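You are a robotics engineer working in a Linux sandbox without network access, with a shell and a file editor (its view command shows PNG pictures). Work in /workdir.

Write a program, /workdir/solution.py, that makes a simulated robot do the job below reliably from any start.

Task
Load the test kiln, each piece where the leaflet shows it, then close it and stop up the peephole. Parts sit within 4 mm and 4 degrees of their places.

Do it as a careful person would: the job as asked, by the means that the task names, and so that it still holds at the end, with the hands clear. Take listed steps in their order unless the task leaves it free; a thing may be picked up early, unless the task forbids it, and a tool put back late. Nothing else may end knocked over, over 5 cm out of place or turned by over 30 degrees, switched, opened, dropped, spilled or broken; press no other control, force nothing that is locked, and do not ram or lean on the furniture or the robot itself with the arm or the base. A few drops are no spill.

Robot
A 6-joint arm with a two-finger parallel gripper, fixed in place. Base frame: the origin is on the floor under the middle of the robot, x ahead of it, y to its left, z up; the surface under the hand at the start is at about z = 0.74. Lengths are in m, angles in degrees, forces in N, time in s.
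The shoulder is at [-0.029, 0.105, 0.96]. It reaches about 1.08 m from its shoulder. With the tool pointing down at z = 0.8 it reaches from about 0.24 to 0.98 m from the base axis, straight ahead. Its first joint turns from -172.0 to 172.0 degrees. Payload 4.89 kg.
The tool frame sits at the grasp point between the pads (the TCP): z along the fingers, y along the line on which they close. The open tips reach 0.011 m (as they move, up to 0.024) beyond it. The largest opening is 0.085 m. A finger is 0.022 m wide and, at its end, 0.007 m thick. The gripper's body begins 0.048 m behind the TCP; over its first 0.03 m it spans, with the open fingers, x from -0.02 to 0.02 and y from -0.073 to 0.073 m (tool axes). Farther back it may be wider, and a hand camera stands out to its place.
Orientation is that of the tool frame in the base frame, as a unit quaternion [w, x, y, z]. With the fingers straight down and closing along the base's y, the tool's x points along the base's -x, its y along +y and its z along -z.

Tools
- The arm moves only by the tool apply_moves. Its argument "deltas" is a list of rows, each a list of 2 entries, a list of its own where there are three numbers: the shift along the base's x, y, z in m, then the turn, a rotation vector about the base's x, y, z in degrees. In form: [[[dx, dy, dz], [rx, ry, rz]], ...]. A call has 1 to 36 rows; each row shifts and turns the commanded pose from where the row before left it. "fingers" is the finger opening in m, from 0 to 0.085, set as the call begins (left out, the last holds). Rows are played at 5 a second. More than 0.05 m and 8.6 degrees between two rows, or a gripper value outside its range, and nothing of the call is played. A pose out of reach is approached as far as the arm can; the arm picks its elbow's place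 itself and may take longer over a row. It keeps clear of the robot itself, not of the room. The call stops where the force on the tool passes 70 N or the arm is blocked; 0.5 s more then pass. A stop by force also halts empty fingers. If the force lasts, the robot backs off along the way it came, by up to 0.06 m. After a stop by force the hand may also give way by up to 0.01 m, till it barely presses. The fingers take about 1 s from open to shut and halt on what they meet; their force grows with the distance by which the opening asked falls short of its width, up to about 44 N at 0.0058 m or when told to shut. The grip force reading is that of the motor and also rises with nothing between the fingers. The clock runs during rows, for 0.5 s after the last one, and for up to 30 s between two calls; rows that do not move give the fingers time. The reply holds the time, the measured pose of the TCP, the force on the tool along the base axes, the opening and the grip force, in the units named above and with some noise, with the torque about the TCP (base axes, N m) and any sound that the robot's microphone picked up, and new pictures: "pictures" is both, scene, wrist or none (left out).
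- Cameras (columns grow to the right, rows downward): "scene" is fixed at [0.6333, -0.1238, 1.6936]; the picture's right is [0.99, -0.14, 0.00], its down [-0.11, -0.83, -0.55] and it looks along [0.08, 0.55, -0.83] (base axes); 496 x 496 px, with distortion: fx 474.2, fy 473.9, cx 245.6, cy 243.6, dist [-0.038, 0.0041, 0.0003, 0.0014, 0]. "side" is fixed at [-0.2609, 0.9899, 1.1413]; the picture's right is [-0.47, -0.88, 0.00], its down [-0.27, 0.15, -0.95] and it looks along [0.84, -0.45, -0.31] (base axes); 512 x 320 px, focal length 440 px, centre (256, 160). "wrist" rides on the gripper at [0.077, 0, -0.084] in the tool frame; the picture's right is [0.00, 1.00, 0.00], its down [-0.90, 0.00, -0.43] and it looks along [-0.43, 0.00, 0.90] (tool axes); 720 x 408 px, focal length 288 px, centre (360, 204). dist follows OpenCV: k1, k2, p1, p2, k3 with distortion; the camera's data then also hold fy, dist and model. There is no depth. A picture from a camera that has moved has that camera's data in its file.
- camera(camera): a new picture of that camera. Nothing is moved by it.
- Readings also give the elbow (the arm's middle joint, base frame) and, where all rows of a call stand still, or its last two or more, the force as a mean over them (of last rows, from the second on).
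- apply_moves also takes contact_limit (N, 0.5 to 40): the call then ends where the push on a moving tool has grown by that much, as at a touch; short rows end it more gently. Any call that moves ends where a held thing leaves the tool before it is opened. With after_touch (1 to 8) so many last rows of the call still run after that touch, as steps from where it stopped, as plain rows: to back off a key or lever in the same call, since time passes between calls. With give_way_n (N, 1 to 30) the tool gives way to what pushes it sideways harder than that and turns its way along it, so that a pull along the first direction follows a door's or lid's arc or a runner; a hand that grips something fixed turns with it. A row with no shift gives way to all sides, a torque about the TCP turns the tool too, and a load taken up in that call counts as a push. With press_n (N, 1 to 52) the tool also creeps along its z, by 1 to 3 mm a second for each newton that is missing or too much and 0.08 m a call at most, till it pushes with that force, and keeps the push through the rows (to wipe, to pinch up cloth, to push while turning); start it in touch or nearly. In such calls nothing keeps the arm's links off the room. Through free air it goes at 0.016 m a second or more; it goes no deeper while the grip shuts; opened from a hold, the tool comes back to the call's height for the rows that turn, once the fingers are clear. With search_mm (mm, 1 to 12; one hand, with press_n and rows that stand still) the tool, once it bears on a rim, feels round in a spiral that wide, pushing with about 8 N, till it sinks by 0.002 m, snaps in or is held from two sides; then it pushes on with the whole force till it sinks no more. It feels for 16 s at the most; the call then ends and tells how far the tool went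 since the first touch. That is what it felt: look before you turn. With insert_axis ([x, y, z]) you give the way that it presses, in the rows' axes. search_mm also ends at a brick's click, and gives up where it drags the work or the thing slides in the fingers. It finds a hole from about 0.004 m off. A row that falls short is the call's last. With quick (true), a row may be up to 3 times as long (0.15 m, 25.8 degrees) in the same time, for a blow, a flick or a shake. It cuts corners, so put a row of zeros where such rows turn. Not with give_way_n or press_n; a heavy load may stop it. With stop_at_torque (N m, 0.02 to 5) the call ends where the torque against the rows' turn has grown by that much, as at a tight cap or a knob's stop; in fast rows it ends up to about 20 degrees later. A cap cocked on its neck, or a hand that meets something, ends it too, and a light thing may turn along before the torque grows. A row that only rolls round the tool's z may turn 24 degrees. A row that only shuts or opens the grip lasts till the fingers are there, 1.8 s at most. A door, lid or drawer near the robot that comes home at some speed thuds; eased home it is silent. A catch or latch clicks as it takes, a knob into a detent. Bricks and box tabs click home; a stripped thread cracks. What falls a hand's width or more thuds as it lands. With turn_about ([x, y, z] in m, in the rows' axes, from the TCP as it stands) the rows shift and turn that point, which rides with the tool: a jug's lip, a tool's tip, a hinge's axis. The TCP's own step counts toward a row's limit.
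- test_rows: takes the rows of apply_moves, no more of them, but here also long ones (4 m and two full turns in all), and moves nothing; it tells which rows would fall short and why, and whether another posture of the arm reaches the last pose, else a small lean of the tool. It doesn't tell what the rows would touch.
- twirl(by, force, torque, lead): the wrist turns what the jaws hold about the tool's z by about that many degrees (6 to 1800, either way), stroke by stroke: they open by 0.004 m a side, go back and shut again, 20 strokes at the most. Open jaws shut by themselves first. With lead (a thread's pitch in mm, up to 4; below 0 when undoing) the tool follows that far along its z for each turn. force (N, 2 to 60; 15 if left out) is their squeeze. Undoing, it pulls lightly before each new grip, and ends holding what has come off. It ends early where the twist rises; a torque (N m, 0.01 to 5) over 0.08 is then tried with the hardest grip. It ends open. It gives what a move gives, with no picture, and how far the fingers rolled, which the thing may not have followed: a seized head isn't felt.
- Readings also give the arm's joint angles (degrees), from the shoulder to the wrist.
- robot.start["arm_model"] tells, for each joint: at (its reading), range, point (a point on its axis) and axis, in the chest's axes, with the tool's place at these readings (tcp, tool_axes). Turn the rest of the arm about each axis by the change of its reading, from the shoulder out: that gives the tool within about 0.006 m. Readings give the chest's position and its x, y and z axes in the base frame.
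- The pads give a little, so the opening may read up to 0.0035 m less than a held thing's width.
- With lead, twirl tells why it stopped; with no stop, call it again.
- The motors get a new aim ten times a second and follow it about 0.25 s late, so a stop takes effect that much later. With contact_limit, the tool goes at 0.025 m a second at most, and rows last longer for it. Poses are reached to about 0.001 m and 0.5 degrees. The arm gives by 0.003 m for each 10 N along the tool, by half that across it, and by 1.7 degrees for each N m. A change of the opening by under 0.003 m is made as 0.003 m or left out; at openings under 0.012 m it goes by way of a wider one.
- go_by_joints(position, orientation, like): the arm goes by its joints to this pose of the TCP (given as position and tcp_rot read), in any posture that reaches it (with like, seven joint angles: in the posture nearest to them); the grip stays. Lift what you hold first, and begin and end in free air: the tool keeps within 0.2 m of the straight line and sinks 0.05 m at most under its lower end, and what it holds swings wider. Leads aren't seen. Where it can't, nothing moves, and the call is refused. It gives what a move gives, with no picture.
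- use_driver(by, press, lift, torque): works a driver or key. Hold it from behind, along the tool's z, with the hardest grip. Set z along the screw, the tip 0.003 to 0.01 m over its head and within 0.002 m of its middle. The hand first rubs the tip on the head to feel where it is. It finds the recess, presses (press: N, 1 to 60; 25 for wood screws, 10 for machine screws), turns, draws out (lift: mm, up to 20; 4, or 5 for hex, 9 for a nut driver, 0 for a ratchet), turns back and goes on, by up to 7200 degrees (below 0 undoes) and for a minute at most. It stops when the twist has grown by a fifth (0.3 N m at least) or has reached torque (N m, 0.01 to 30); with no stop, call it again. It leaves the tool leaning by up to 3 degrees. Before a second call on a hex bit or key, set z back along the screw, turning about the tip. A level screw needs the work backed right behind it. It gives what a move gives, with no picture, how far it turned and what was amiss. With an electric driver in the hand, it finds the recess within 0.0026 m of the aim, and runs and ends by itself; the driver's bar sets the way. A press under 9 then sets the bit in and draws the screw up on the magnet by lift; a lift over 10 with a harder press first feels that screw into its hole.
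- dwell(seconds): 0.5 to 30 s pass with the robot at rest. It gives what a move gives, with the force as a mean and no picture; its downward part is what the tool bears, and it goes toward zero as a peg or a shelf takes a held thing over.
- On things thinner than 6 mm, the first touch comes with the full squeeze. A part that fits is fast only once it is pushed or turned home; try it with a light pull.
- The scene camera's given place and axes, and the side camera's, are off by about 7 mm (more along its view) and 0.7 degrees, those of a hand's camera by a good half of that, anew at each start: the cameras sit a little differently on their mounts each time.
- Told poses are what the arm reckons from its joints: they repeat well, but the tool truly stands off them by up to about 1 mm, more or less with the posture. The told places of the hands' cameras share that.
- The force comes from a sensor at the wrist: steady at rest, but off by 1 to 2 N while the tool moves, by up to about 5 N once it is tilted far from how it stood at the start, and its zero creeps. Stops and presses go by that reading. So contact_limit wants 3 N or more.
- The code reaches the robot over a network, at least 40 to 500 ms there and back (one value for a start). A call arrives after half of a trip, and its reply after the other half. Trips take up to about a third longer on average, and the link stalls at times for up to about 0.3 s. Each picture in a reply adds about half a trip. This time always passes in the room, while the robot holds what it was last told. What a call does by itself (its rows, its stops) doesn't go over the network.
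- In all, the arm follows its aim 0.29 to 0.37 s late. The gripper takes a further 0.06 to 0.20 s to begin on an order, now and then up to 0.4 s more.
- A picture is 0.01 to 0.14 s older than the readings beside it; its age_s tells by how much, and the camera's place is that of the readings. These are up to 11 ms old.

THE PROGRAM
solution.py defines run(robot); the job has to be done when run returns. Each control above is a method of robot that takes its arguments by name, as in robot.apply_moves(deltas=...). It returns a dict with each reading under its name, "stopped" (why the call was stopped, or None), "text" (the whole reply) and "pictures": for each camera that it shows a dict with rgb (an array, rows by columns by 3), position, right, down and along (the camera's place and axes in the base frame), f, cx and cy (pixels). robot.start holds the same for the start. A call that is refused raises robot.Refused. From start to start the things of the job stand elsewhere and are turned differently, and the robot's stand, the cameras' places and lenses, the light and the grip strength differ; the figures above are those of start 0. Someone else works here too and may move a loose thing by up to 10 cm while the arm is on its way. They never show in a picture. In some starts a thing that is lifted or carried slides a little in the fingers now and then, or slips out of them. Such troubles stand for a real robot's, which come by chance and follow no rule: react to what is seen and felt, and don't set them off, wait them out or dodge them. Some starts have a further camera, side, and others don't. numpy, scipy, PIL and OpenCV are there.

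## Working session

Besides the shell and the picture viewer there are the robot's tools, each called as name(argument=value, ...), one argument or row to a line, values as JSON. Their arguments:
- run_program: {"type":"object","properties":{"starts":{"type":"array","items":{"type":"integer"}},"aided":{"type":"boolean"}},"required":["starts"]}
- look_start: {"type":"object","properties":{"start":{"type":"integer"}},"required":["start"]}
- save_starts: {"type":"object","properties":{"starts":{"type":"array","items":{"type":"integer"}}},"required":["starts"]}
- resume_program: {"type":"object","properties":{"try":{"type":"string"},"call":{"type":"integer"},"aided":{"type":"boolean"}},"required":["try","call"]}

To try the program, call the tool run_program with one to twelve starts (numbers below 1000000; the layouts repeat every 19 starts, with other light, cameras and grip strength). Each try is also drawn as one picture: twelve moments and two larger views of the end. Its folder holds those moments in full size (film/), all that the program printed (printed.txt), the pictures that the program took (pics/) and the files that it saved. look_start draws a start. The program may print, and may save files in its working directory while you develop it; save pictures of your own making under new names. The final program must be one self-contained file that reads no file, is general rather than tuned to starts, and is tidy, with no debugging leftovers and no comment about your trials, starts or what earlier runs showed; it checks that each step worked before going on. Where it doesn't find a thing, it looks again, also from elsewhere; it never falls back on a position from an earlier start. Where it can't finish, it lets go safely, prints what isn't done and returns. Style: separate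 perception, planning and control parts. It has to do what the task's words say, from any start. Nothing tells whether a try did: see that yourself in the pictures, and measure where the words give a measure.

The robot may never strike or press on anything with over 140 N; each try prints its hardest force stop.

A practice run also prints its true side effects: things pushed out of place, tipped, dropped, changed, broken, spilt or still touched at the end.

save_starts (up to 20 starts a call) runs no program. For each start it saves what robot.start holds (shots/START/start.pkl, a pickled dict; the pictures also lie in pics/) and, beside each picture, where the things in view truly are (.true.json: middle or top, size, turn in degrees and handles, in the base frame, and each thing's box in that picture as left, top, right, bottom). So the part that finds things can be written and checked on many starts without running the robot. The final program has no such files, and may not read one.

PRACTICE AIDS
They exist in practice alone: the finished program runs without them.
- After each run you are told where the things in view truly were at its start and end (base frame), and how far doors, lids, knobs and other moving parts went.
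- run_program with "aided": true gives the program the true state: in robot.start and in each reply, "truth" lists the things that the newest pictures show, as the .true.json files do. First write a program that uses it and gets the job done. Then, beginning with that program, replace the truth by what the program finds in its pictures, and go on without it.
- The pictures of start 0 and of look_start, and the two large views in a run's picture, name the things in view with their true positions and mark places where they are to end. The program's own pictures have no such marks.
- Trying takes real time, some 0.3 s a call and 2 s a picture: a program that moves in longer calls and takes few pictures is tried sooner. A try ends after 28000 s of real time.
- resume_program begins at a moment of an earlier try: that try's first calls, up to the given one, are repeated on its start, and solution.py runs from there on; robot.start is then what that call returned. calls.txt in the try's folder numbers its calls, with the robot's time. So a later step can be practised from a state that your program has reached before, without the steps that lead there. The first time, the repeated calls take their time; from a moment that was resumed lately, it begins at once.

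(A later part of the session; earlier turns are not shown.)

```bash
cd /workdir && cat src/c_view.py
```

```text
# ======================================================================================
# Perception
# ======================================================================================

class Thing:
    """A shape at a pose."""

    def __init__(self, shape, pose):
        self.shape, self.pose = shape, pose

    @property
    def middle(self):
        return apply(self.pose, self.shape.middle)

    @property
    def corners(self):
        return apply(self.pose, self.shape.corners)

    @property
    def shell(self):
        return apply(self.pose, self.shape.shell)

    @property
    def bottom(self):
        return self.corners[:, 2].min()

    @property
    def top(self):
        return self.corners[:, 2].max()

    def moved(self, change):
        return Thing(self.shape, change @ self.pose)

    def resting(self, level):
        """The thing as it would rest on a level, on the side that it has most nearly down."""
        up = max(np.vstack([self.pose[:3, :3].T, -self.pose[:3, :3].T]), key=lambda axis: axis[2])
        square = self.moved(turn(angle_between(up, Z) * unit(np.cross(up, Z)), self.middle))
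        return square.moved(shift((level - square.bottom) * Z))


def aligned(thing, pose):
    """The same thing, described by the one of its like poses that lies nearest to this pose."""
    ahead = thing.pose[:3, :3].T @ pose[:3, :2]
    yaw = bearing((ahead[0, 0] + ahead[1, 1], ahead[1, 0] - ahead[0, 1]))
    if thing.shape.symmetry:
        yaw -= wrap(yaw, thing.shape.symmetry)
    return Thing(thing.shape, thing.pose @ turn(yaw * Z))


def offset(thing, pose):
    """How far a thing is from a pose: the distance of its middle, and the turn."""
    return np.array([length(thing.middle - apply(pose, thing.shape.middle)),
                     length(turn_between(aligned(thing, pose).pose, pose))])


def clearance(points, things, above=-np.inf):
    """The least gap, up to 0.05 m, between points and those parts of things that rise above a level."""
    gap = 0.05
    for thing in things:
        local = apply(inverse(thing.pose), points)
        for solid in thing.shape.bulk:
            near = ((local > solid.low - gap) & (local < solid.high + gap)).all(axis=1)
            if near.any() and apply(thing.pose, solid.corners)[:, 2].max() > above:
                gap = min(gap, solid.distance(local[near]).min())
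    return gap


def can_clash(thing, other):
    """All shapes shut each other out, except that the bung goes into the wall section."""
    return (thing.shape, other.shape) != (BUNG, WALL)


def overlaps(thing, others):
    """Whether much of a thing would lie within the others."""
    core = apply(thing.pose, thing.shape.core)
    return clearance(core, [other for other in others if can_clash(thing, other)]) < -2 * MM


def sample(image, pixels):
    """The image's values at (column, row) places, interpolated."""
    flat = (np.reshape(pixels, (-1, 2)) - 0.5).astype(np.float32)
    width = 1024
    padded = np.zeros((len(flat) // width + 1, width, 2), np.float32)
    padded.reshape(-1, 2)[:len(flat)] = flat
    values = cv2.remap(image, padded, None, cv2.INTER_LINEAR, borderMode=cv2.BORDER_REPLICATE)
    return values.reshape(-1, *image.shape[2:])[:len(flat)].reshape(*pixels.shape[:-1], *image.shape[2:])


class Lens:
    """A camera: its told seat on what carries it, how it truly sits there, and how grey looks to it."""

    def __init__(self, picture, carrier=np.eye(4)):
        told = shift(picture["position"])
        told[:3, :3] = Rotation.from_matrix(
            np.c_[picture["right"], picture["down"], picture["along"]]).as_matrix()
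        self.seat = inverse(carrier) @ told
        self.mount = np.eye(4)
        self.grey = np.full(3, 110.0)


class View:
    """One picture with its camera; for the hand's camera also the tool's pose and opening."""

    def __init__(self, picture, lens, tool=np.eye(4), opening=None):
        rgb = np.asarray(picture["rgb"])
        self.focal = np.array([picture["f"], picture.get("fy", picture["f"])])
        self.centre = np.array([picture["cx"], picture["cy"]])
        if picture.get("dist") is not None:
            matrix = np.vstack([np.c_[np.diag(self.focal), self.centre - 0.5], Z])
            rgb = cv2.undistort(rgb, matrix, np.asarray(picture["dist"], float))
        self.image = cv2.GaussianBlur(rgb.astype(np.float32), (0, 0), 0.7)
        self.size = np.array(rgb.shape[1::-1])
        self.lens, self.tool = lens, tool
        self.fingers = [] if opening is None else fingers(round(opening / MM))

    @property
    def camera(self):
        return self.tool @ self.lens.seat @ self.lens.mount

    @property
    def eye(self):
        return self.camera[:3, 3]

    def project(self, points):
        local = apply(inverse(self.camera), points)
        return local[..., :2] / np.maximum(local[..., 2:], 1e-3) * self.focal + self.centre

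    def on_level(self, pixels, z):
        """Where the sight lines of pixels meet the level z (very far away if they don't)."""
        flat = (np.asarray(pixels, float) - self.centre) / self.focal
        rays = np.concatenate([flat, np.ones_like(flat[..., :1])], axis=-1) @ self.camera[:3, :3].T
        return self.eye + rays * (z - self.eye[2]) / np.minimum(rays[..., 2:], -1e-3)

    def pixel_size(self, point):
        return max(apply(inverse(self.camera), point)[2], 0.03) / self.focal[0]

    def frames(self, pixels, border=3):
        return ((pixels > border) & (pixels < self.size - border)).all(axis=-1)

    def shows(self, points, others=()):
        """Which points lie in the picture, hidden neither by the fingers nor by other things."""
        seen = self.frames(self.project(points))
        blockers = [(self.tool, self.fingers, 1.2 * MM)] if self.fingers else []
        blockers += [(other.pose, other.shape.bulk, -0.8 * MM) for other in others]
        for pose, solids, margin in blockers:
            back = inverse(pose)
            local, eye = apply(back, points), apply(back, self.eye)
            for solid in solids:
                seen[seen] = ~solid.hides(local[seen], eye, margin)
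        return seen

    def tint(self, colour):
        """How surely each pixel has this colour (0 to 1)."""
        hue, saturation, value = self.shades
        if colour == "pale":
            return np.clip((value - 1.1) / 0.4, 0, 1) * (saturation < 0.48)
        if colour == "buff":
            tan = (np.abs(hue - 40) < 14) & (saturation > 0.17)
            return np.clip((value - 1.5) / 0.3, tan, 1) * (saturation < 0.45)
        if colour == "black":
            return np.clip((0.9 - value) / 0.35, 0, 1) * (saturation < 0.25)
        middle, tolerance, least, most = HUES[colour]
        return np.float32((np.abs(wrap(hue - middle)) < tolerance) & (saturation > least)
                          & (saturation < most) & (value > 0.25))

    def shades(self):
        return cv2.split(cv2.cvtColor(np.float32((self.image + 3) / self.lens.grey), cv2.COLOR_RGB2HSV))

    def clear(self):
        """1 for the pixels that look down past the fingers."""
        pixels = np.stack(np.meshgrid(*map(np.arange, self.size)), axis=-1)
        mask = np.float32(np.linalg.norm(self.on_level(pixels, TABLE_Z) - self.eye, axis=-1) < 2)
        for solid in self.fingers:
            outline = cv2.convexHull(np.int32(self.project(apply(self.tool, solid.corners)).clip(-5e3, 5e3)))
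            cv2.fillConvexPoly(mask, outline, 0)
        return cv2.erode(mask, np.ones((7, 7)))

    def from_above(self, values, grid):
        """Pixel values laid out on a grid of level points; 0 where the view doesn't show them."""
        steps = np.c_[grid[0, 1] - grid[0, 0], grid[1, 0] - grid[0, 0], grid[0, 0] - self.eye]
        matrix = np.vstack([np.c_[np.diag(self.focal), self.centre - 0.5], Z]) @ self.camera[:3, :3].T @ steps
        return cv2.warpPerspective(values * self.clear, matrix, grid.shape[1::-1],
                                   flags=cv2.INTER_LINEAR | cv2.WARP_INVERSE_MAP)

    def edge_maps(self):
        """How clear an edge runs through each pixel (0 to 1), for eight directions."""
        scale = self.image.mean(axis=2, keepdims=True) + 25
        across = cv2.Sobel(self.image, cv2.CV_32F, 1, 0) / 4 / scale
        down = cv2.Sobel(self.image, cv2.CV_32F, 0, 1) / 4 / scale
        xx, xy, yy = (across * across).sum(axis=2), (across * down).sum(axis=2), (down * down).sum(axis=2)
        strength = np.sqrt(xx + yy)
        clarity = strength / (strength + 0.12)
        direction = 0.5 * np.arctan2(2 * xy, xx - yy)
        return np.stack([cv2.GaussianBlur(clarity * np.cos(direction - k * np.pi / 8) ** 8, (0, 0), 0.8)
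                         for k in range(8)])


class Outline:
    """The edges of a thing that a view should show, as points with their normals in the picture."""

    def __init__(self, thing, view, others=(), most=None):
        rows = thing.shape.edges
        eye = apply(inverse(thing.pose), view.eye)
        sight = unit(eye - rows[:, :3])
        first, second = (sight * rows[:, 6:9]).sum(axis=1), (sight * rows[:, 9:12]).sum(axis=1)
        sharp = np.where(rows[:, 12] == BODY_EDGE, (rows[:, 6:9] * rows[:, 9:12]).sum(axis=1) < 0.6,
                         rows[:, 12] != ROUND_LIP)
        wanted = ((first > 0) != (second > 0)) | (sharp & (first > 0.12) & (second > 0.12))
        rows = rows[wanted & (np.abs((sight * rows[:, 3:6]).sum(axis=1)) < 0.93)]
        if most and len(rows) > most:
            rows = rows[np.linspace(0, len(rows) - 1, most).astype(int)]
        if len(thing.shape.solids) > 1:
            for solid in thing.shape.solids:
                rows = rows[~solid.hides(rows[:, :3], eye, -0.3 * MM)]
        whole = max(len(rows), 1)
        rows = rows[view.shows(apply(thing.pose, rows[:, :3]), others)]
        self.view, self.share = view, len(rows) / whole
        self.local, self.kinds = rows[:, :3], rows[:, 12]
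        self.pixels = view.project(apply(thing.pose, self.local))
        ahead = view.project(apply(thing.pose, self.local + 0.1 * MM * rows[:, 3:6]))
        self.normals = unit(ahead - self.pixels)[:, ::-1] * (-1, 1)

    def match(self, reach):
        """Find the picture's edge near each point: its offset in pixels and its clarity (0 to 1)."""
        steps = np.arange(-np.ceil(reach) - 2.5, np.ceil(reach) + 2.6, 0.5)
        across = self.pixels[:, None] + steps[:, None] * self.normals[:, None]
        beside = self.normals[:, None, ::-1] * (-1, 1)
        profile = sum(sample(self.view.image, across + side * beside) for side in (-1, 0, 1)) / 3
        step = np.linalg.norm(profile[:, 6:-2] - profile[:, 2:-6], axis=2)
        dip = 2 * ((profile[:, 8:] + profile[:, :-8]) / 2 - profile[:, 4:-4]).mean(axis=2).clip(0)
        strength = np.where(self.kinds[:, None] == PEN_LINE, dip, step)
        strength /= profile.mean(axis=(1, 2))[:, None] + 25
        before, here, after = strength[:, :-2], strength[:, 1:-1], strength[:, 2:]
        clarity = np.where((here >= before) & (here > after), here ** 2 / (here ** 2 + 0.07 ** 2), 0)
        offsets = steps[5:-5] + 0.25 * (before - after) / np.minimum(before - 2 * here + after, -1e-9)
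        merit = clarity * np.sqrt(here) * np.exp(-0.5 * (steps[5:-5] / reach) ** 2)
        best = np.arange(len(merit)), merit.argmax(axis=1)
        return np.where(clarity[best] > 0, offsets[best], 0), clarity[best]

    def support(self):
        """How well the picture bears out each point (0 to 1)."""
        offsets, clarity = self.match(1.5)
        return clarity * np.exp(-0.5 * (offsets / 0.9) ** 2)

    def misfit(self, pose):
        """How far the points move along their normals if the thing is at this pose."""
        return ((self.view.project(apply(pose, self.local)) - self.pixels) * self.normals).sum(axis=1)


def nudge(steps):
    """A small pose from three shifts in mm and three turns in degrees."""
    return shift(steps[:3] * MM) @ turn(steps[3:])


def solve_step(outlines, reach, misfits, amounts, spreads):
    """One robust least-squares step that brings outlines onto the edges of their pictures.

    `misfits(amounts)` gives the outlines' moves; `spreads` tell how far each amount may stray.
    """
    offsets, clarity = np.concatenate([outline.match(reach) for outline in outlines], axis=1)
    now = misfits(amounts)
    slopes = np.stack([(misfits(amounts + 0.01 * axis) - now) / 0.01 for axis in np.eye(len(amounts))], 1)
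    stiffness = np.diag(2.0 / np.square(spreads))
    change = np.zeros(len(amounts))
    for scale in (reach, reach / 2, reach / 4, reach / 4):
        weights = clarity / (1 + ((offsets - now - slopes @ change) / max(scale, 0.4)) ** 2)
        weighted = slopes.T * weights
        change = np.linalg.solve(weighted @ slopes + stiffness,
                                 weighted @ (offsets - now) - stiffness @ amounts)
    return amounts + change


# How far a fit may stray along and about each axis (mm, degrees).
STANDING = np.array([30, 30, 0.5, 0.01, 0.01, 30])
PERCHED = np.array([10, 10, 6, 6, 6, 10])
IN_FINGERS = np.array([6, 1, 4, 1, 8, 1])
ASKEW = np.array([6, 1, 6, 3, 8, 5])
IN_PEEPHOLE = np.array([2, 2, 1, 2, 10, 1])


def refine(thing, views, others=(), spreads=STANDING, axes=None, reaches=(4, 3, 2, 1.5)):
    """Fit a thing to the edges in the views; the spreads hold along the given axes, else the base's."""
    pivot = shift(thing.middle) if axes is None else axes

    def pose_for(amounts):
        return pivot @ nudge(amounts) @ inverse(pivot) @ thing.pose

    amounts = np.zeros(6)
    for reach in reaches:
        outlines = [Outline(Thing(thing.shape, pose_for(amounts)), view, others) for view in views]
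        outlines = [outline for outline in outlines if len(outline.local) > 5]
        if outlines:
            amounts = solve_step(
                outlines, reach,
                lambda tried: np.concatenate([o.misfit(pose_for(tried)) for o in outlines]),
                amounts, spreads)
    return Thing(thing.shape, pose_for(amounts))


def edge_support(thing, view, others=()):
    """The share of a thing's expected edges that the picture has, and the share in view at all."""
    outline = Outline(thing, view, others)
    return (float(outline.support().mean()), outline.share) if len(outline.local) >= 10 else (0.0, 0.0)


def search(thing, view, extent, swing, others=(), plane=np.eye(4)):
    """The best of a grid of shifts (up to `extent`) and turns (up to `swing`) in a frame's x-y plane."""
    step = 1.6 * view.pixel_size(thing.middle)
    shifts = level_grid(extent, extent, step).reshape(-1, 3) @ plane[:3, :3].T
    turns = 1 + 2 * int(np.ceil(np.radians(swing) * thing.shape.radius / (1.5 * step)))
    best, best_merit = thing, 0
    for angle in np.linspace(-swing, swing, turns):
        pose = turn(angle * plane[:3, 2], thing.middle) @ thing.pose
        outline = Outline(Thing(thing.shape, pose), view, others, most=150)
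        if len(outline.local) < 10:
            continue
        pixels = view.project(apply(pose, outline.local) + shifts[:, None])
        columns, rows = pixels.astype(int).clip(0, view.size - 1).transpose(2, 0, 1)
        bins = np.round(np.arctan2(*outline.normals.T[::-1]) * 8 / np.pi).astype(int) % 8
        merits = (view.edge_maps[bins, rows, columns] * view.frames(pixels)).mean(axis=1)
        if merits.max() > best_merit:
            best, best_merit = Thing(thing.shape, shift(shifts[merits.argmax()]) @ pose), merits.max()
    return best


def calibrate(kiln, views):
    """Fit the kiln base and the hand camera's seat on its mount together; gives the base."""
    lens = views[0].lens
    spreads = np.array([100, 100, 3, 0.01, 0.01, 30, 5, 5, 9, 0.8, 0.8, 0.8])

    def adopt(amounts):
        lens.mount = nudge(amounts[6:])
        return Thing(KILN, kiln.pose @ nudge(amounts[:6]))

    def misfits(amounts):
        pose = adopt(amounts).pose
        return np.concatenate([outline.misfit(pose) for outline in outlines])

    amounts = np.zeros(12)
    views = [view for view in views if Outline(kiln, view).share > 0.3]
    fits = [refine(search(adopt(amounts), view, 0.025, 2), [view], (), PERCHED) for view in views]
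    for reach in (5, 4, 3, 2, 1.5):
        outlines = [Outline(fit, view) for fit, view in zip(fits, views)]
        amounts = solve_step(outlines, reach, misfits, amounts, spreads)
        fits = [adopt(amounts)] * len(views)
    return adopt(amounts)


def guess_kiln(view, hand):
    """Guesses at the kiln base with their edge support, best first: evenly bright squares of its
    size, in darker surroundings, on the side of the robot where the hand is."""
    cell, half = 0.006, 200
    axis = np.arange(-half, half + 1) * cell
    grid = np.stack([*np.meshgrid(axis, axis), np.full((len(axis),) * 2, LEDGE * MM)], axis=-1)
    light = np.log(view.image.mean(axis=2) + 20)
    guesses = []
    for yaw in range(0, 90, 6):
        points = apply(standing_at(0, 0, TABLE_Z, yaw), grid)
        pixels = view.project(points)
        flat = sample(light, pixels)
        core, near, wide = (cv2.blur(flat, (size, size)) for size in (27, 35, 43))
        ring = (wide * 43 ** 2 - near * 35 ** 2) / (43 ** 2 - 35 ** 2)
        merit = core - ring - 0.7 * np.sqrt(np.abs(cv2.blur(flat ** 2, (27, 27)) - core ** 2))
        distance = np.linalg.norm(points[..., :2], axis=-1)
        behind = unit(points[..., :2]) @ unit(hand[:2]) < 0
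        merit[~view.frames(pixels, 10) | (distance > 1.1) | (distance < 0.3) | behind] = -1
        peaks = (merit >= cv2.dilate(merit, np.ones((21, 21)))) & (merit > 0.1)
        guesses += [(value, *point[:2], yaw) for value, point in zip(merit[peaks], points[peaks])]
    kept = []
    for value, x, y, yaw in sorted(guesses, reverse=True):
        if len(kept) < 4 and all(length(other.pose[:2, 3] - (x, y)) > 0.08 for _, _, other in kept):
            rough = [search(Thing(KILN, standing_at(x, y, TABLE_Z, yaw + more)), view, 0.02, 9)
                     for more in (0, 90)]
            supports = [edge_support(refine(kiln, [view], (), PERCHED), view)[0] for kiln in rough]
            kept.append((value * max(supports), max(supports), refine(rough[np.argmax(supports)], [view])))
    return [entry[1:] for entry in sorted(kept, key=lambda entry: -entry[0])]


def face_front(kiln, views):
    """Turn the square base by quarter turns until its red arrow marks the front."""
    def merit(pose):
        spots = apply(pose, FRONT_ARROW + MM * np.array([(0, 0, 0), (3, 2, 0), (-3, 2, 0)]))
        redness = [0.0]
        for view in views:
            if view.shows(spots, [Thing(KILN, pose)]).all():
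                red, green, blue = (sample(view.image, view.project(spots)) / view.lens.grey).T + 0.05
                redness.append(np.median(np.log(2 * red / (green + blue))))
        marks = np.mean([edge_support(Thing(KILN, pose), view)[0] for view in views])
        return np.mean(sorted(redness)[-3:]) + 3 * marks + 0.3 * pose[:2, 1] @ unit(pose[:2, 3])

    return Thing(KILN, max((kiln.pose @ turn(yaw * Z) for yaw in (0, 90, 180, 270)), key=merit))


def measure_grey(kiln, views):
    """How the table around the kiln looks to the camera."""
    points = apply(kiln.pose, level_grid(0.3, 0.15, 0.01)).reshape(-1, 3)
    seen = [sample(view.image, view.project(points[view.shows(points, [kiln])])) for view in views]
    return np.median(np.vstack(seen), axis=0) + 3


def table_ends(kiln, worktop, views):
    """Where the table ends, along the kiln's x: at the first long edges left and right of the worktop."""
    local = level_grid(1, 0.15, 2 * MM) - 0.05 * Y
    grid, across = apply(kiln.pose, local), 4 * MM * kiln.pose[:3, 0]
    total = count = 0
    for view in views:
        left, right = (sample(view.image, view.project(grid + side * across)) for side in (-1, 1))
        step = np.linalg.norm(left - right, axis=2) / (left.mean(axis=2) + 25)
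        seen = view.from_above(1, grid)
        total, count = total + seen * step / (step + 0.12), count + seen
    clarity = np.median(total / np.maximum(count, 1), axis=0)
    clarity -= cv2.blur(clarity[None], (41, 1))[0]
    ends = []
    for side, corner in zip((-1, 1), worktop):
        outward = side * local[0, :, 0]
        beyond = outward > min(side * corner[0], 0.9)
        ends.append(side * outward[beyond & (clarity >= 0.65 * clarity[beyond].max())].min())
        note('end', ends[-1].round(3))
    return ends


def colour_support(thing, view, others=()):
    """The share of a thing's coloured faces that shows that colour, less the share around it."""
    shape, tint = thing.shape, view.tint(thing.shape.colour)
    points, normals = apply(thing.pose, shape.skin[:, :3]), shape.skin[:, 3:] @ thing.pose[:3, :3].T
    points = points[(unit(view.eye - points) * normals).sum(axis=1) > 0.3]
    points = points[view.shows(points, others)]
    if len(points) < 3:
        return 0.5
    inside = sample(tint, view.project(points)).mean()
    if shape.colour not in HUES:
        return float(inside)
    pixels = view.project(thing.corners).clip(-5e3, 5e3)
    body = cv2.fillConvexPoly(np.zeros(tint.shape, np.uint8), cv2.convexHull(np.int32(pixels)), 1)
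    ring = cv2.dilate(body, np.ones((19, 19))) > cv2.dilate(body, np.ones((7, 7)))
    return float(max(0, inside - tint[ring].sum() / max(ring.sum(), 1)))


def likeness(thing, views, others=()):
    """How well the views bear out a thing, from 0 to 1."""
    total = weight = 0.0
    for view in views:
        edges, share = edge_support(thing, view, others)
        if share > 0.15:
            total += share ** 2 * edges * min(1.0, 1.6 * colour_support(thing, view, others))
            weight += share ** 2
    return total / max(weight, 0.1)


@functools.cache
def postures(shape):
    """A shape in each way that it may rest at the origin, upright first, with the level of its coloured section."""
    things = [Thing(shape, pose).resting(0) for pose in (np.eye(4), *FALLS.get(shape, ()))]
    return [(thing, apply(thing.pose, shape.level * Z)[2]) for thing in things]


@functools.cache
def footprint(model, level, yaw, cell):
    """A filter that answers to a thing's coloured section, turned by yaw, in bare surroundings."""
    solids = model.shape.tinted
    half = max(np.linalg.norm(apply(model.pose, solid.corners)[:, :2], axis=1).max() for solid in solids) + 7 * cell
    points = apply(inverse(turn(yaw * Z) @ model.pose), level_grid(half, half, cell, level))
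    gap = np.min([solid.distance(points) for solid in solids], axis=0)
    inside, around = gap <= 0, (gap > 2 * cell) & (gap < 6 * cell)
    return np.float32(inside / inside.sum() - around / around.sum())


def spots(model, level, views, area):
    """Rough places, in a model's posture, at which the views agree on its colour, likeliest first."""
    shape, (frame, half_x, half_y) = model.shape, area
    cell = float(np.clip(shape.radius / 20, 2 * MM, 6 * MM))
    grid = apply(frame, level_grid(half_x, half_y, cell, level))
    evidence = (sum(view.from_above(view.tint(shape.colour), grid) for view in views)
                / np.maximum(sum(view.from_above(1, grid) for view in views), 1))
    merits = np.stack([cv2.filter2D(evidence, -1, footprint(model, level, yaw, cell), borderType=cv2.BORDER_CONSTANT)
                       for yaw in shape.yaws])
    best, yaws = merits.max(axis=0), np.take(shape.yaws, merits.argmax(axis=0))
    best[best < cv2.dilate(best, np.ones((15, 15)))] = 0
    while best.max() > 0.12:
        row, column = peak = np.unravel_index(best.argmax(), best.shape)
        best[max(row - 10, 0):row + 11, max(column - 10, 0):column + 11] = 0
        yield model.moved(shift(grid[peak] - level * Z - frame[:3, 3]) @ frame @ turn(yaws[peak] * Z))


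def settle(guess, views, others=(), extent=8 * MM, swing=12):
    """Fit a standing thing near a guess: coarsely in the best view, then finely in all that show it."""
    shares = np.array([Outline(guess, view, others, most=100).share for view in views])
    if shares.max() < 0.15:
        return guess
    best = views[np.argmax(shares ** 2 / [view.pixel_size(guess.middle) for view in views])]
    rough = search(guess, best, extent, swing if guess.shape.symmetry else 0, others)
    return refine(rough, [view for view, share in zip(views, shares) if share > 0.1], others, reaches=(3, 2, 1.5))


def face_peephole(wall, views, others=()):
    """Turn the wall section by quarter turns to fit its handles and peephole; also gives by what margin."""
    def merit(thing):
        outlines = [Outline(thing, view, others) for view in views]
        return sum(np.where(outline.kinds == PAINT_EDGE, 1.0, 0.3) @ (outline.support() - 0.2)
                   for outline in outlines if len(outline.local))

    turned = [Thing(WALL, wall.pose @ turn(yaw * Z)) for yaw in (0, 90, 180, 270)]
    merits = np.array([merit(thing) for thing in turned])
    return turned[merits.argmax()], np.diff(np.sort(merits))[-1]


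def find(shape, views, area, others=(), count=6):
    """Things of this shape that stand or lie in the area, as (likeness, thing), likeliest first."""
    guesses, found = [], []
    for model, level in postures(shape):
        free = (guess for guess in spots(model, level, views, area) if not overlaps(guess, others))
        guesses += itertools.islice(free, count)
    if shape is BUNG:
        guesses += [Thing(BUNG, guess.pose @ turn(180 * Z)) for guess in guesses]
    for guess in guesses:
        thing = settle(guess, views, others, max(8 * MM, shape.radius / 8), 45 if shape is LID else 12)
        if shape is WALL:
            thing = face_peephole(thing, views, others)[0]
        if not overlaps(thing, others):
            found.append((likeness(thing, views, others), thing))
    return sorted(found, key=lambda entry: -entry[0])
```

```bash
cd /workdir && cat src/e_arm.py src/f_plan.py
```

```text
# ======================================================================================
# Planning
# ======================================================================================

class Kinematics:
    """The six joints of the arm, in the posture that it starts in (elbow up, wrist outward)."""

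    def __init__(self, start):
        model = start["arm_model"]
        point, axis = np.array(model["point"]), np.array(model["axis"])
        self.hub = np.array(start["chest position"]) + point[0]
        self.upper = length(np.cross(point[3] - point[1], axis[1]))
        self.fore = length(np.cross(point[4] - point[3], axis[1]))
        self.aside = (point[5] - point[0]) @ axis[1]
        self.wrist = (point[5] - point[6]) @ axis[5]
        self.hand = (np.array(model["tcp"]) - point[5]) @ axis[6]
        self.limits = np.delete(np.array(model["range"]), 2, axis=0)

    def joints(self, pose, spare=0.0):
        """The joint angles for a tool pose, or None; `spare` is the reach to keep in hand."""
        x, z = pose[:3, 0], pose[:3, 2]
        centre = pose[:3, 3] - self.hand * z - self.hub
        radius = np.hypot(centre[0], centre[1])
        if radius < 0.3:
            return None
        pan = np.arctan2(centre[1], centre[0]) - np.arcsin(self.aside / radius)
        out, side = np.array([np.cos(pan), np.sin(pan), 0]), np.array([-np.sin(pan), np.cos(pan), 0])
        link = unit(np.cross(z, side))
        wrist = centre - self.wrist * link
        stretch = np.hypot(wrist @ out, wrist[2])
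        if stretch > self.upper + self.fore - spare:
            return None
        elbow = np.arccos(min((stretch ** 2 - self.upper ** 2 - self.fore ** 2)
                              / (2 * self.upper * self.fore), 0.999))
        lift = (np.arctan2(wrist @ out, wrist[2])
                - np.arctan2(self.fore * np.sin(elbow), self.upper + self.fore * np.cos(elbow)))
        pitch = np.arctan2(-link[2], link @ out)
        roll = np.arctan2(np.cross(x, link) @ z, -link @ x)
        angles = np.degrees([pan, lift, elbow, lift + elbow - pitch, np.arccos(z @ side), roll])
        inside = (angles > self.limits[:, 0]) & (angles < self.limits[:, 1])
        return angles if inside.all() else None

    def reaches(self, pose, spare=6 * MM):
        """Whether the pose is in reach with some stretch and some roll to spare."""
        angles = self.joints(pose, spare)
        return angles is not None and abs(angles[5]) < self.limits[5, 1] - 1000 * spare

    def forearm(self, pose):
        """Points over the forearm and the housing at its end, which stands out to the right of the hand."""
        pan, lift, elbow = self.joints(pose, -5 * MM)[:3]
        return apply(shift(self.hub) @ turn(pan * Z) @ turn(lift * Y) @ shift(self.upper * Z)
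                     @ turn(elbow * Y) @ shift(self.fore * Z), FOREARM)

    def flight(self, start, end, level, tuck):
        """Tool poses that go round the arm's base, no lower than a level; None if one is out of reach.

        They keep `tuck` nearer than the farther end, and turn the way that keeps the last joint off its stops.
        """
        first, last = self.joints(start, -5 * MM), self.joints(end, -5 * MM)
        spin = (last[0] - last[5]) - (first[0] - first[5])
        spin += wrap(bearing(end[:, 1]) - bearing(start[:, 1]) - spin)
        unspun = turn(-spin * Z) @ end
        places = []
        for pose, angles in ((start, first), (end, last)):
            out = pose[:2, 3] - self.hub[:2]
            places.append(np.array([length(out), angles[0] + wrap(bearing(out) - angles[0]), pose[2, 3]]))
        farthest = max(places[0][0], places[1][0]) - tuck
        aloft = [(min(radius, farthest), pan, max(z, level)) for radius, pan, z in places]
        corners = np.array([(*places[0], 0), (*aloft[0], 0), (*aloft[1], 1), (*places[1], 1)])
        poses = [start]
        for a, b in itertools.pairwise(corners):
            count = int(np.ceil(length((b - a) * (1, np.radians(a[0]), 1, np.radians(spin) / 8)) / 0.02))
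            for radius, pan, z, share in np.linspace(a, b, count + 1)[1:]:
                pose = turn(spin * share * Z) @ blend(start, unspun, share)
                pose[:3, 3] = apply(turn(pan * Z), (radius, 0, z)) + self.hub * (1, 1, 0)
                if self.joints(pose, 2 * MM) is None:
                    return None
                poses.append(pose)
        return poses


def hand_pose(place, heading, lean=0.0):
    """Fingers down and the camera facing the heading; a lean tips the fingers that way too."""
    return shift(place) @ turn(heading * Z) @ turn((180 - lean) * Y)


def viewpoint(target, heading, lean, distance):
    """The tool pose whose camera shows the target in the part of the picture free of fingers."""
    pose = hand_pose((0, 0, 0), heading, lean)
    sight = apply(turn(14 * Y), CAMERA_ALONG)
    return shift(target - apply(pose, CAMERA_AT + distance * sight)) @ pose


# Where the pads bear (mm in the thing's frame), the camera's heading, the width gripped, how far the
# tips may pass that point, the level that they keep above, and how little the site is liked.
Site = namedtuple("Site", "point heading width depth floor cost", defaults=[2.5, 0])
Grip = namedtuple("Grip", "tool width cost")
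Move = namedtuple("Move", "grip pick target cost piece", defaults=[None])

SITES = {
    PINK_DISH: [Site((0, 0, 18), 0, 44, 12)],
    YELLOW_DISH: [Site((0, 0, 18), 0, 44, 12)],
    CUP: [Site((0, 0, 26), 0, 40, 13)],
    VASE: [Site((0, 0, 18), 0, 42, 9)],
    BOWL: [Site((0, 0, 24), 0, 46, 13)],
    PROP: [Site((aside, 0, 26), 0, 18, 10, cost=abs(aside) / 12) for aside in (0, -20, 20, -40, 40, -52, 52)],
    SHELF: [Site((0, aside, 6), 90, 52, 5, 1.8, abs(aside) / 8) for aside in (0, -20, 20, -40, 40)],
    CONE_PACK: [Site((0, 0, 8), 0, 18, 6), Site((0, 0, 8), 90, 42, 6, cost=1)],
    WALL: [Site((aside, y, 95), heading, 22, 18, cost=abs(aside) / 6 + (aside / 45) ** 4)
           for y in (-84, 84) for heading in (0, 180) for aside in (0, -20, 20, -40, 40, -55, 55)]
    + [Site((x, way * aside, z), heading, 22, depth, cost=cost)
       for x in (-84, 84) for heading in (90, -90) for way in (-1, 1)
       for aside, z, depth, cost in ((30, 95, 18, 5), (45, 95, 18, 8), (36, 100, 12, 9))],
    LID: [Site((0, 0, 43), heading, 31.5, 12, 28) for heading in range(0, 90, 15)],
    BUNG: [Site((0, -17, 12), heading, 24, 9) for heading in (90, -90)]
    + [Site((0, 0, 12), heading, 50, 9, cost=2) for heading in (0, 180)]}
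# Slanted grips that serve before and after a quarter turn about the closing line: the width, and
# the pose of the fingertips. A prop on its side is righted by way of standing on its end.
RIGHTING = {
    PROP: [(38, shift(MM * np.array([x, 1.5, 19])) @ inverse(ON_SIDE) @ hand_pose((0, 0, 0), 180 * (x > 0), lean))
           for x in (-35, 35, -48, 48) for lean in (45, 35, 55)],
    CONE_PACK: [(42, hand_pose(MM * np.array([0, y, z]), heading, lean))
                for y, z, heading, lean in ((1.5, 10.5, -90, 55), (1.5, 10.5, 90, -35), (-4, 8, -90, 90), (-4, 8, 90, -90))]}
PICK_ROOM, PLACE_ROOM = 12 * MM, 7 * MM
HOVER = 0.07
CLUTTER = 0.12  # the height up to which things that are no part of the job may stand on the table


@functools.cache
def grips(shape):
    """The ways to hold a shape, the best first.

    The hand leans only about its closing line. If it leans far, the pads take a low piece by their corners.
    """
    found, body = [], [Thing(shape, np.eye(4))]
    for site, lean in itertools.product(SITES[shape], (0, 10, -10, 20, -20, 30, -30, 40, 50)):
        room, width = site.point[2] - site.floor, site.width * MM
        sine, cosine = abs(np.sin(np.radians(lean))), np.cos(np.radians(lean))
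        off_middle = 0 if room - 11 * sine > 1.5 * cosine else 7
        depth = min(site.depth, (room - (11 - off_middle) * sine) / cosine) * MM
        tool = (hand_pose(MM * np.array(site.point), site.heading, lean)
                @ shift((-np.sign(lean) * off_middle * MM, 0, depth - finger_reach(width))))
        if depth > 1.5 * MM and clearance(hand_at(tool, width + PICK_ROOM), body) > 2 * MM:
            blind = clearance(apply(tool, [CAMERA_AT]), body) < 0.035
            cost = site.cost + (lean / 20) ** 2 + 0.2 * (lean < 0) + 3 * blind + off_middle
            found.append(Grip(tool, width, cost))
    found += [Grip(tips @ shift(-finger_reach(width * MM) * Z), width * MM, 20) for width, tips in RIGHTING.get(shape, ())]
    return sorted(found, key=lambda grip: grip.cost)


def hand_at(tool, opening, held=None):
    """Points of the hand, and of what it holds, at a tool pose."""
    points = hand_points(round(opening / MM))
    if held:
        points = np.vstack([points, held.shell])
    return apply(tool, points)


class Planner:
    """Chooses what to move next, and the grips, resting places and ways through the air for it.

    `shunned` lists tool poses at which something has gone wrong; others are preferred to them.
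    `reserved` are points that a piece which is set aside has to leave free.
    """

    RELAY_COST = 4

    def __init__(self, kinematics, scene, shunned=(), reserved=np.empty((0, 3))):
        self.kinematics, self.scene, self.shunned, self.reserved = kinematics, scene, list(shunned), reserved

    def without(self, piece):
        return Planner(self.kinematics, self.scene.without(piece), self.shunned, self.reserved)

    def reserving(self, piece, move):
        """A planner that leaves free the room that a move needs."""
        room = [hand_at(tool, move.grip.width + PICK_ROOM, Thing(piece.shape, inverse(move.grip.tool)))
                for tool in (move.pick, move.target @ move.grip.tool)]
        return Planner(self.kinematics, self.scene, self.shunned, np.vstack([self.reserved, *room]))

    def next_move(self, piece, target=None, waiting=()):
        """The move that brings a piece toward its target (None: aside), or else one that clears its way."""
        planner = self.without(piece)
        ends = [piece] if target is None else [piece, Thing(piece.shape, target)]
        blockers = [(other, self) for end in ends for other in planner.in_the_way(end)]
        if not blockers:
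            for _ in range(6):
                move = planner.move(piece, target)
                if not move:
                    break
                if planner.has_route(piece, move):
                    return move._replace(piece=piece)
                planner.shunned += [move.pick, move.target @ move.grip.tool]
            hopes = {other: planner.without(other).move(piece, target) for other in planner.scene.pieces
                     if min(length(other.middle - end.middle) for end in ends) < other.shape.radius + 0.2}
            blockers = [(other, self.reserving(piece, hopes[other]))
                        for other in sorted(filter(hopes.get, hopes), key=lambda other: hopes[other].cost)]
        moves = (clearer.next_move(other, None, [*waiting, piece])
                 for other, clearer in blockers if other not in waiting)
        return next(filter(None, moves), None)

    def has_route(self, piece, move):
        start = shift(self.way_out(piece)) @ move.pick
        end = shift(self.way_out(Thing(piece.shape, move.target))) @ move.target @ move.grip.tool
        return bool(self.route(start, end, move.grip.width, Thing(piece.shape, inverse(move.grip.tool))))

    def way_out(self, thing):
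        """The straight shift that takes a thing from where it is into free air."""
        if thing.shape is BUNG and (offset(thing, self.scene.target(STEPS[-1])) < (0.025, 20)).all():
            return -0.045 * unit(thing.pose[:3, 1] * (1, 1, 0))
        tops = [other.top for other in self.scene.pieces
                if clearance(thing.shell * (1, 1, 0) + (other.bottom + 0.008) * Z, [other]) < 0.03]
        return max([HOVER, *(top + 0.02 - thing.bottom for top in tops)]) * Z

    def in_the_way(self, thing):
        """The pieces that a thing would run into on its way out."""
        way = self.way_out(thing)
        swept = np.vstack([thing.shell + share * way for share in np.linspace(0.1, 1, 16)])
        return [other for other in self.scene.pieces
                if can_clash(thing, other) and clearance(swept, [other]) < -2.5 * MM]

    def body(self, tool, opening, held=None):
        """Points of the forearm, the hand and what it holds, at a tool pose."""
        return np.vstack([self.kinematics.forearm(tool), hand_at(tool, opening, held)])

    def overhang(self, points):
        """How far points pass an end of the table, beyond which there may be a wall."""
        x = apply(inverse(self.scene.kiln.pose), points)[:, 0]
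        return max(self.scene.ends[0] - x.min(), x.max() - self.scene.ends[1])

    def stance(self, thing, grip, room, out):
        """The best of the tool poses that hold a thing by a grip, as (cost, pose); None if there is none."""
        options = []
        for yaw in range(0, 360, thing.shape.symmetry or 15):
            tool = thing.pose @ turn(yaw * Z) @ grip.tool
            from_above = abs(tool[2, 1]) < 0.5 and tool[2, 2] < -0.45
            if from_above and self.kinematics.reaches(out @ tool) and self.kinematics.reaches(tool):
                body = self.body(tool, grip.width + room)
                swept = np.vstack([body + share * out[:3, 3] for share in (0, 0.25, 0.5, 0.75)])
                gap = clearance(swept, self.scene.things, thing.bottom + 2 * MM)
                if gap > 1.5 * MM and body[:, 2].min() > self.scene.level - 2 * MM:
                    roll = self.kinematics.joints(tool)[5]
                    failures = sum(is_near(tool, other, 0.01, 25) for other in self.shunned)
                    overhang = max(0, self.overhang(body) + 0.01) / 0.008
                    options.append((12 * MM / gap + (roll / 130) ** 2 + 2 * failures + overhang ** 3, tool))
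        return min(options, key=lambda option: option[0], default=None)

    def stances(self, thing, room):
        """The grips by which a thing can be held where it is, as (cost, grip, tool pose), the best first."""
        out = shift(self.way_out(thing))
        found = [(grip, self.stance(thing, grip, room, out)) for grip in grips(thing.shape)]
        return sorted(((grip.cost + stance[0], grip, stance[1]) for grip, stance in found if stance),
                      key=lambda entry: entry[0])

    def picks(self, thing):
        """The stances for taking a thing up; a prop that is otherwise out of reach is tipped by the fingers."""
        for tip in (0, 10, -10, 20, -20) if thing.shape is PROP else (0,):
            found = self.stances(Thing(thing.shape, thing.pose @ turn(tip * X, 0.027 * Z)), PICK_ROOM)
            if found:
                break
        return found

    def onward(self, stances, thing, room, limit=np.inf):
        """Of stances taken elsewhere, the best whose grip also serves for the thing where it is."""
        best, out = None, shift(self.way_out(thing))
        for cost, grip, tool in stances:
            if cost >= limit:
                break
            stance = self.stance(thing, grip, room, out)
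            if stance and cost + stance[0] < limit:
                limit = cost + stance[0]
                best = Move(grip, tool, stance[1] @ inverse(grip.tool), limit)
        return best

    def move(self, thing, target):
        """How to bring a thing to its target or, where that is better, first to a rest on the table."""
        picks = self.picks(thing)
        if target is None:
            return self.aside(thing, picks)
        best = self.onward(picks, Thing(thing.shape, target), PLACE_ROOM)
        if not picks or (best and best.cost < picks[0][0] + self.RELAY_COST):
            return best
        places = self.stances(Thing(thing.shape, target), PLACE_ROOM)
        for cost, rest in self.rests(thing) if places else ():
            limit = (best.cost if best else np.inf) - cost - self.RELAY_COST
            first = self.onward(picks, rest, PICK_ROOM, limit - places[0][0])
            second = first and self.onward(places, rest, PICK_ROOM, limit - first.cost)
            if second:
                best = first._replace(cost=first.cost + second.cost + cost + self.RELAY_COST)
        return best

    def aside(self, thing, stances):
        """The best move to a rest on the table from one of these stances, or None."""
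        best = None
        for cost, rest in self.rests(thing) if stances else ():
            move = self.onward(stances, rest, PICK_ROOM, (best.cost if best else np.inf) - cost)
            best = move._replace(cost=move.cost + cost) if move else best
        return best

    def rests(self, thing):
        """Free places on the table for a thing, as (cost, thing), the near and roomy ones first."""
        shape, (low, high), found = thing.shape, self.scene.worktop, []
        grid = level_grid(0.55, 0.15, 0.05).reshape(-1, 3)
        inside = (np.minimum(grid[:, :2] - low, high - grid[:, :2]) > 0.7 * shape.radius).all(axis=1)
        fallen = abs(thing.pose[2, 1]) > 0.7
        posture = np.eye(4) if not fallen else ON_END if shape is PROP else ON_SIDE
        for point in apply(self.scene.kiln.pose, grid[inside]):
            distance = length((point - thing.middle)[:2])
            for yaw in range(0, 360 if fallen else shape.symmetry or 1, 30):
                rest = Thing(shape, standing_at(*point, bearing(thing.pose[:, 0]) + yaw) @ posture).resting(point[2])
                gap = clearance(rest.shell, self.scene.things)
                if distance < 0.5 and gap > 0.015 and clearance(self.reserved, [rest]) > 0.02:
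                    found.append((6 * distance + abs(wrap(yaw)) / 180 + 80 * (0.05 - gap), rest))
        return sorted(found, key=lambda entry: entry[0])

    def haul(self, wall):
        """How to draw in a wall section: the tool pose that hooks it from inside, and the pull; or None.

        The pull rises a little, so that the fingers slide up the rim and don't tip the section.
        """
        outward = bearing(wall.middle - self.kinematics.hub)
        yaws = sorted(range(0, 360, 45), key=lambda yaw: abs(wrap(bearing(wall.pose[:, 0]) + yaw - outward)))
        for pull, lean, yaw in itertools.product((0.1, 0.05), (30, 40, 50, 60), yaws[:2]):
            inward = (wall.pose @ turn(yaw * Z))[:3, 0]
            rim = apply(wall.pose, WALL.height * Z) - (90 if yaw % 90 else 70) * MM * inward
            tool = hand_pose(rim, outward, lean) @ shift(-15 * MM * X)
            if self.kinematics.reaches(tool):
                body = self.body(tool, 0)
                swept = np.vstack([np.vstack([body, wall.shell]) - share * pull * inward for share in (0.3, 0.6, 1)])
                if min(clearance(swept, self.scene.things), clearance(body, [wall])) > 2.5 * MM:
                    return tool, -pull * inward - 7 * MM * tool[:3, 2]
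        return None

    def route(self, start, end, opening, held=None):
        """Tool poses from start to end that are in reach and clear, no higher than need be; or None.

        A held piece stays low and is drawn in toward the table's edge only where nothing else will do.
        """
        if any(self.kinematics.joints(tool, -5 * MM) is None for tool in (start, end)):
            return None
        things = [*self.scene.things, *self.scene.lost]
        ends = [(tool, self.body(tool, opening, held)) for tool in (start, end)]
        leeway = max(0.025, *(self.overhang(points) + 0.01 for _, points in ends))
        levels = [tool[2, 3] + max(0, self.scene.level + CLUTTER - points[:, 2].min()) for tool, points in ends]
        cruise = min(levels) if held else max(levels)

        def gap(tool):
            points = self.body(tool, opening, held)
            return min(clearance(points, things), points[:, 2].min() - self.scene.level,
                       leeway - self.overhang(points))

        enough = min(0.025, gap(start) - MM, gap(end) - MM)
        best, best_gap = None, min(4 * MM, enough)
        ways = itertools.product((0, 0.02, 0.04, 0.08, 0.13, 0.2), (0, 0.03, 0.08, 0.16))
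        for rise, tuck in sorted(ways, key=lambda way: way[0] + way[1] * (4 if held else 1)):
            poses = self.kinematics.flight(start, end, cruise + rise, tuck)
            least = min(map(gap, poses)) if poses else -1
            if least >= enough:
                return poses
            if least > best_gap:
                best, best_gap = poses, least
        return best

    def outlook(self, target, heading, distance, lean=0):
        """A pose in reach and in free air from which the camera shows the target, or None."""
        things = [*self.scene.things, *self.scene.lost]
        for more_lean, more_turn in itertools.product((0, 8, -8, 16, 24, 32), (0, -25, 25)):
            pose = viewpoint(target, heading + more_turn, lean + more_lean, distance)
            if self.kinematics.reaches(pose):
                body = self.body(pose, WIDEST_OPENING)
                if clearance(body, things) > 0.03 and self.overhang(body) < 0:
                    return pose
        return None
```

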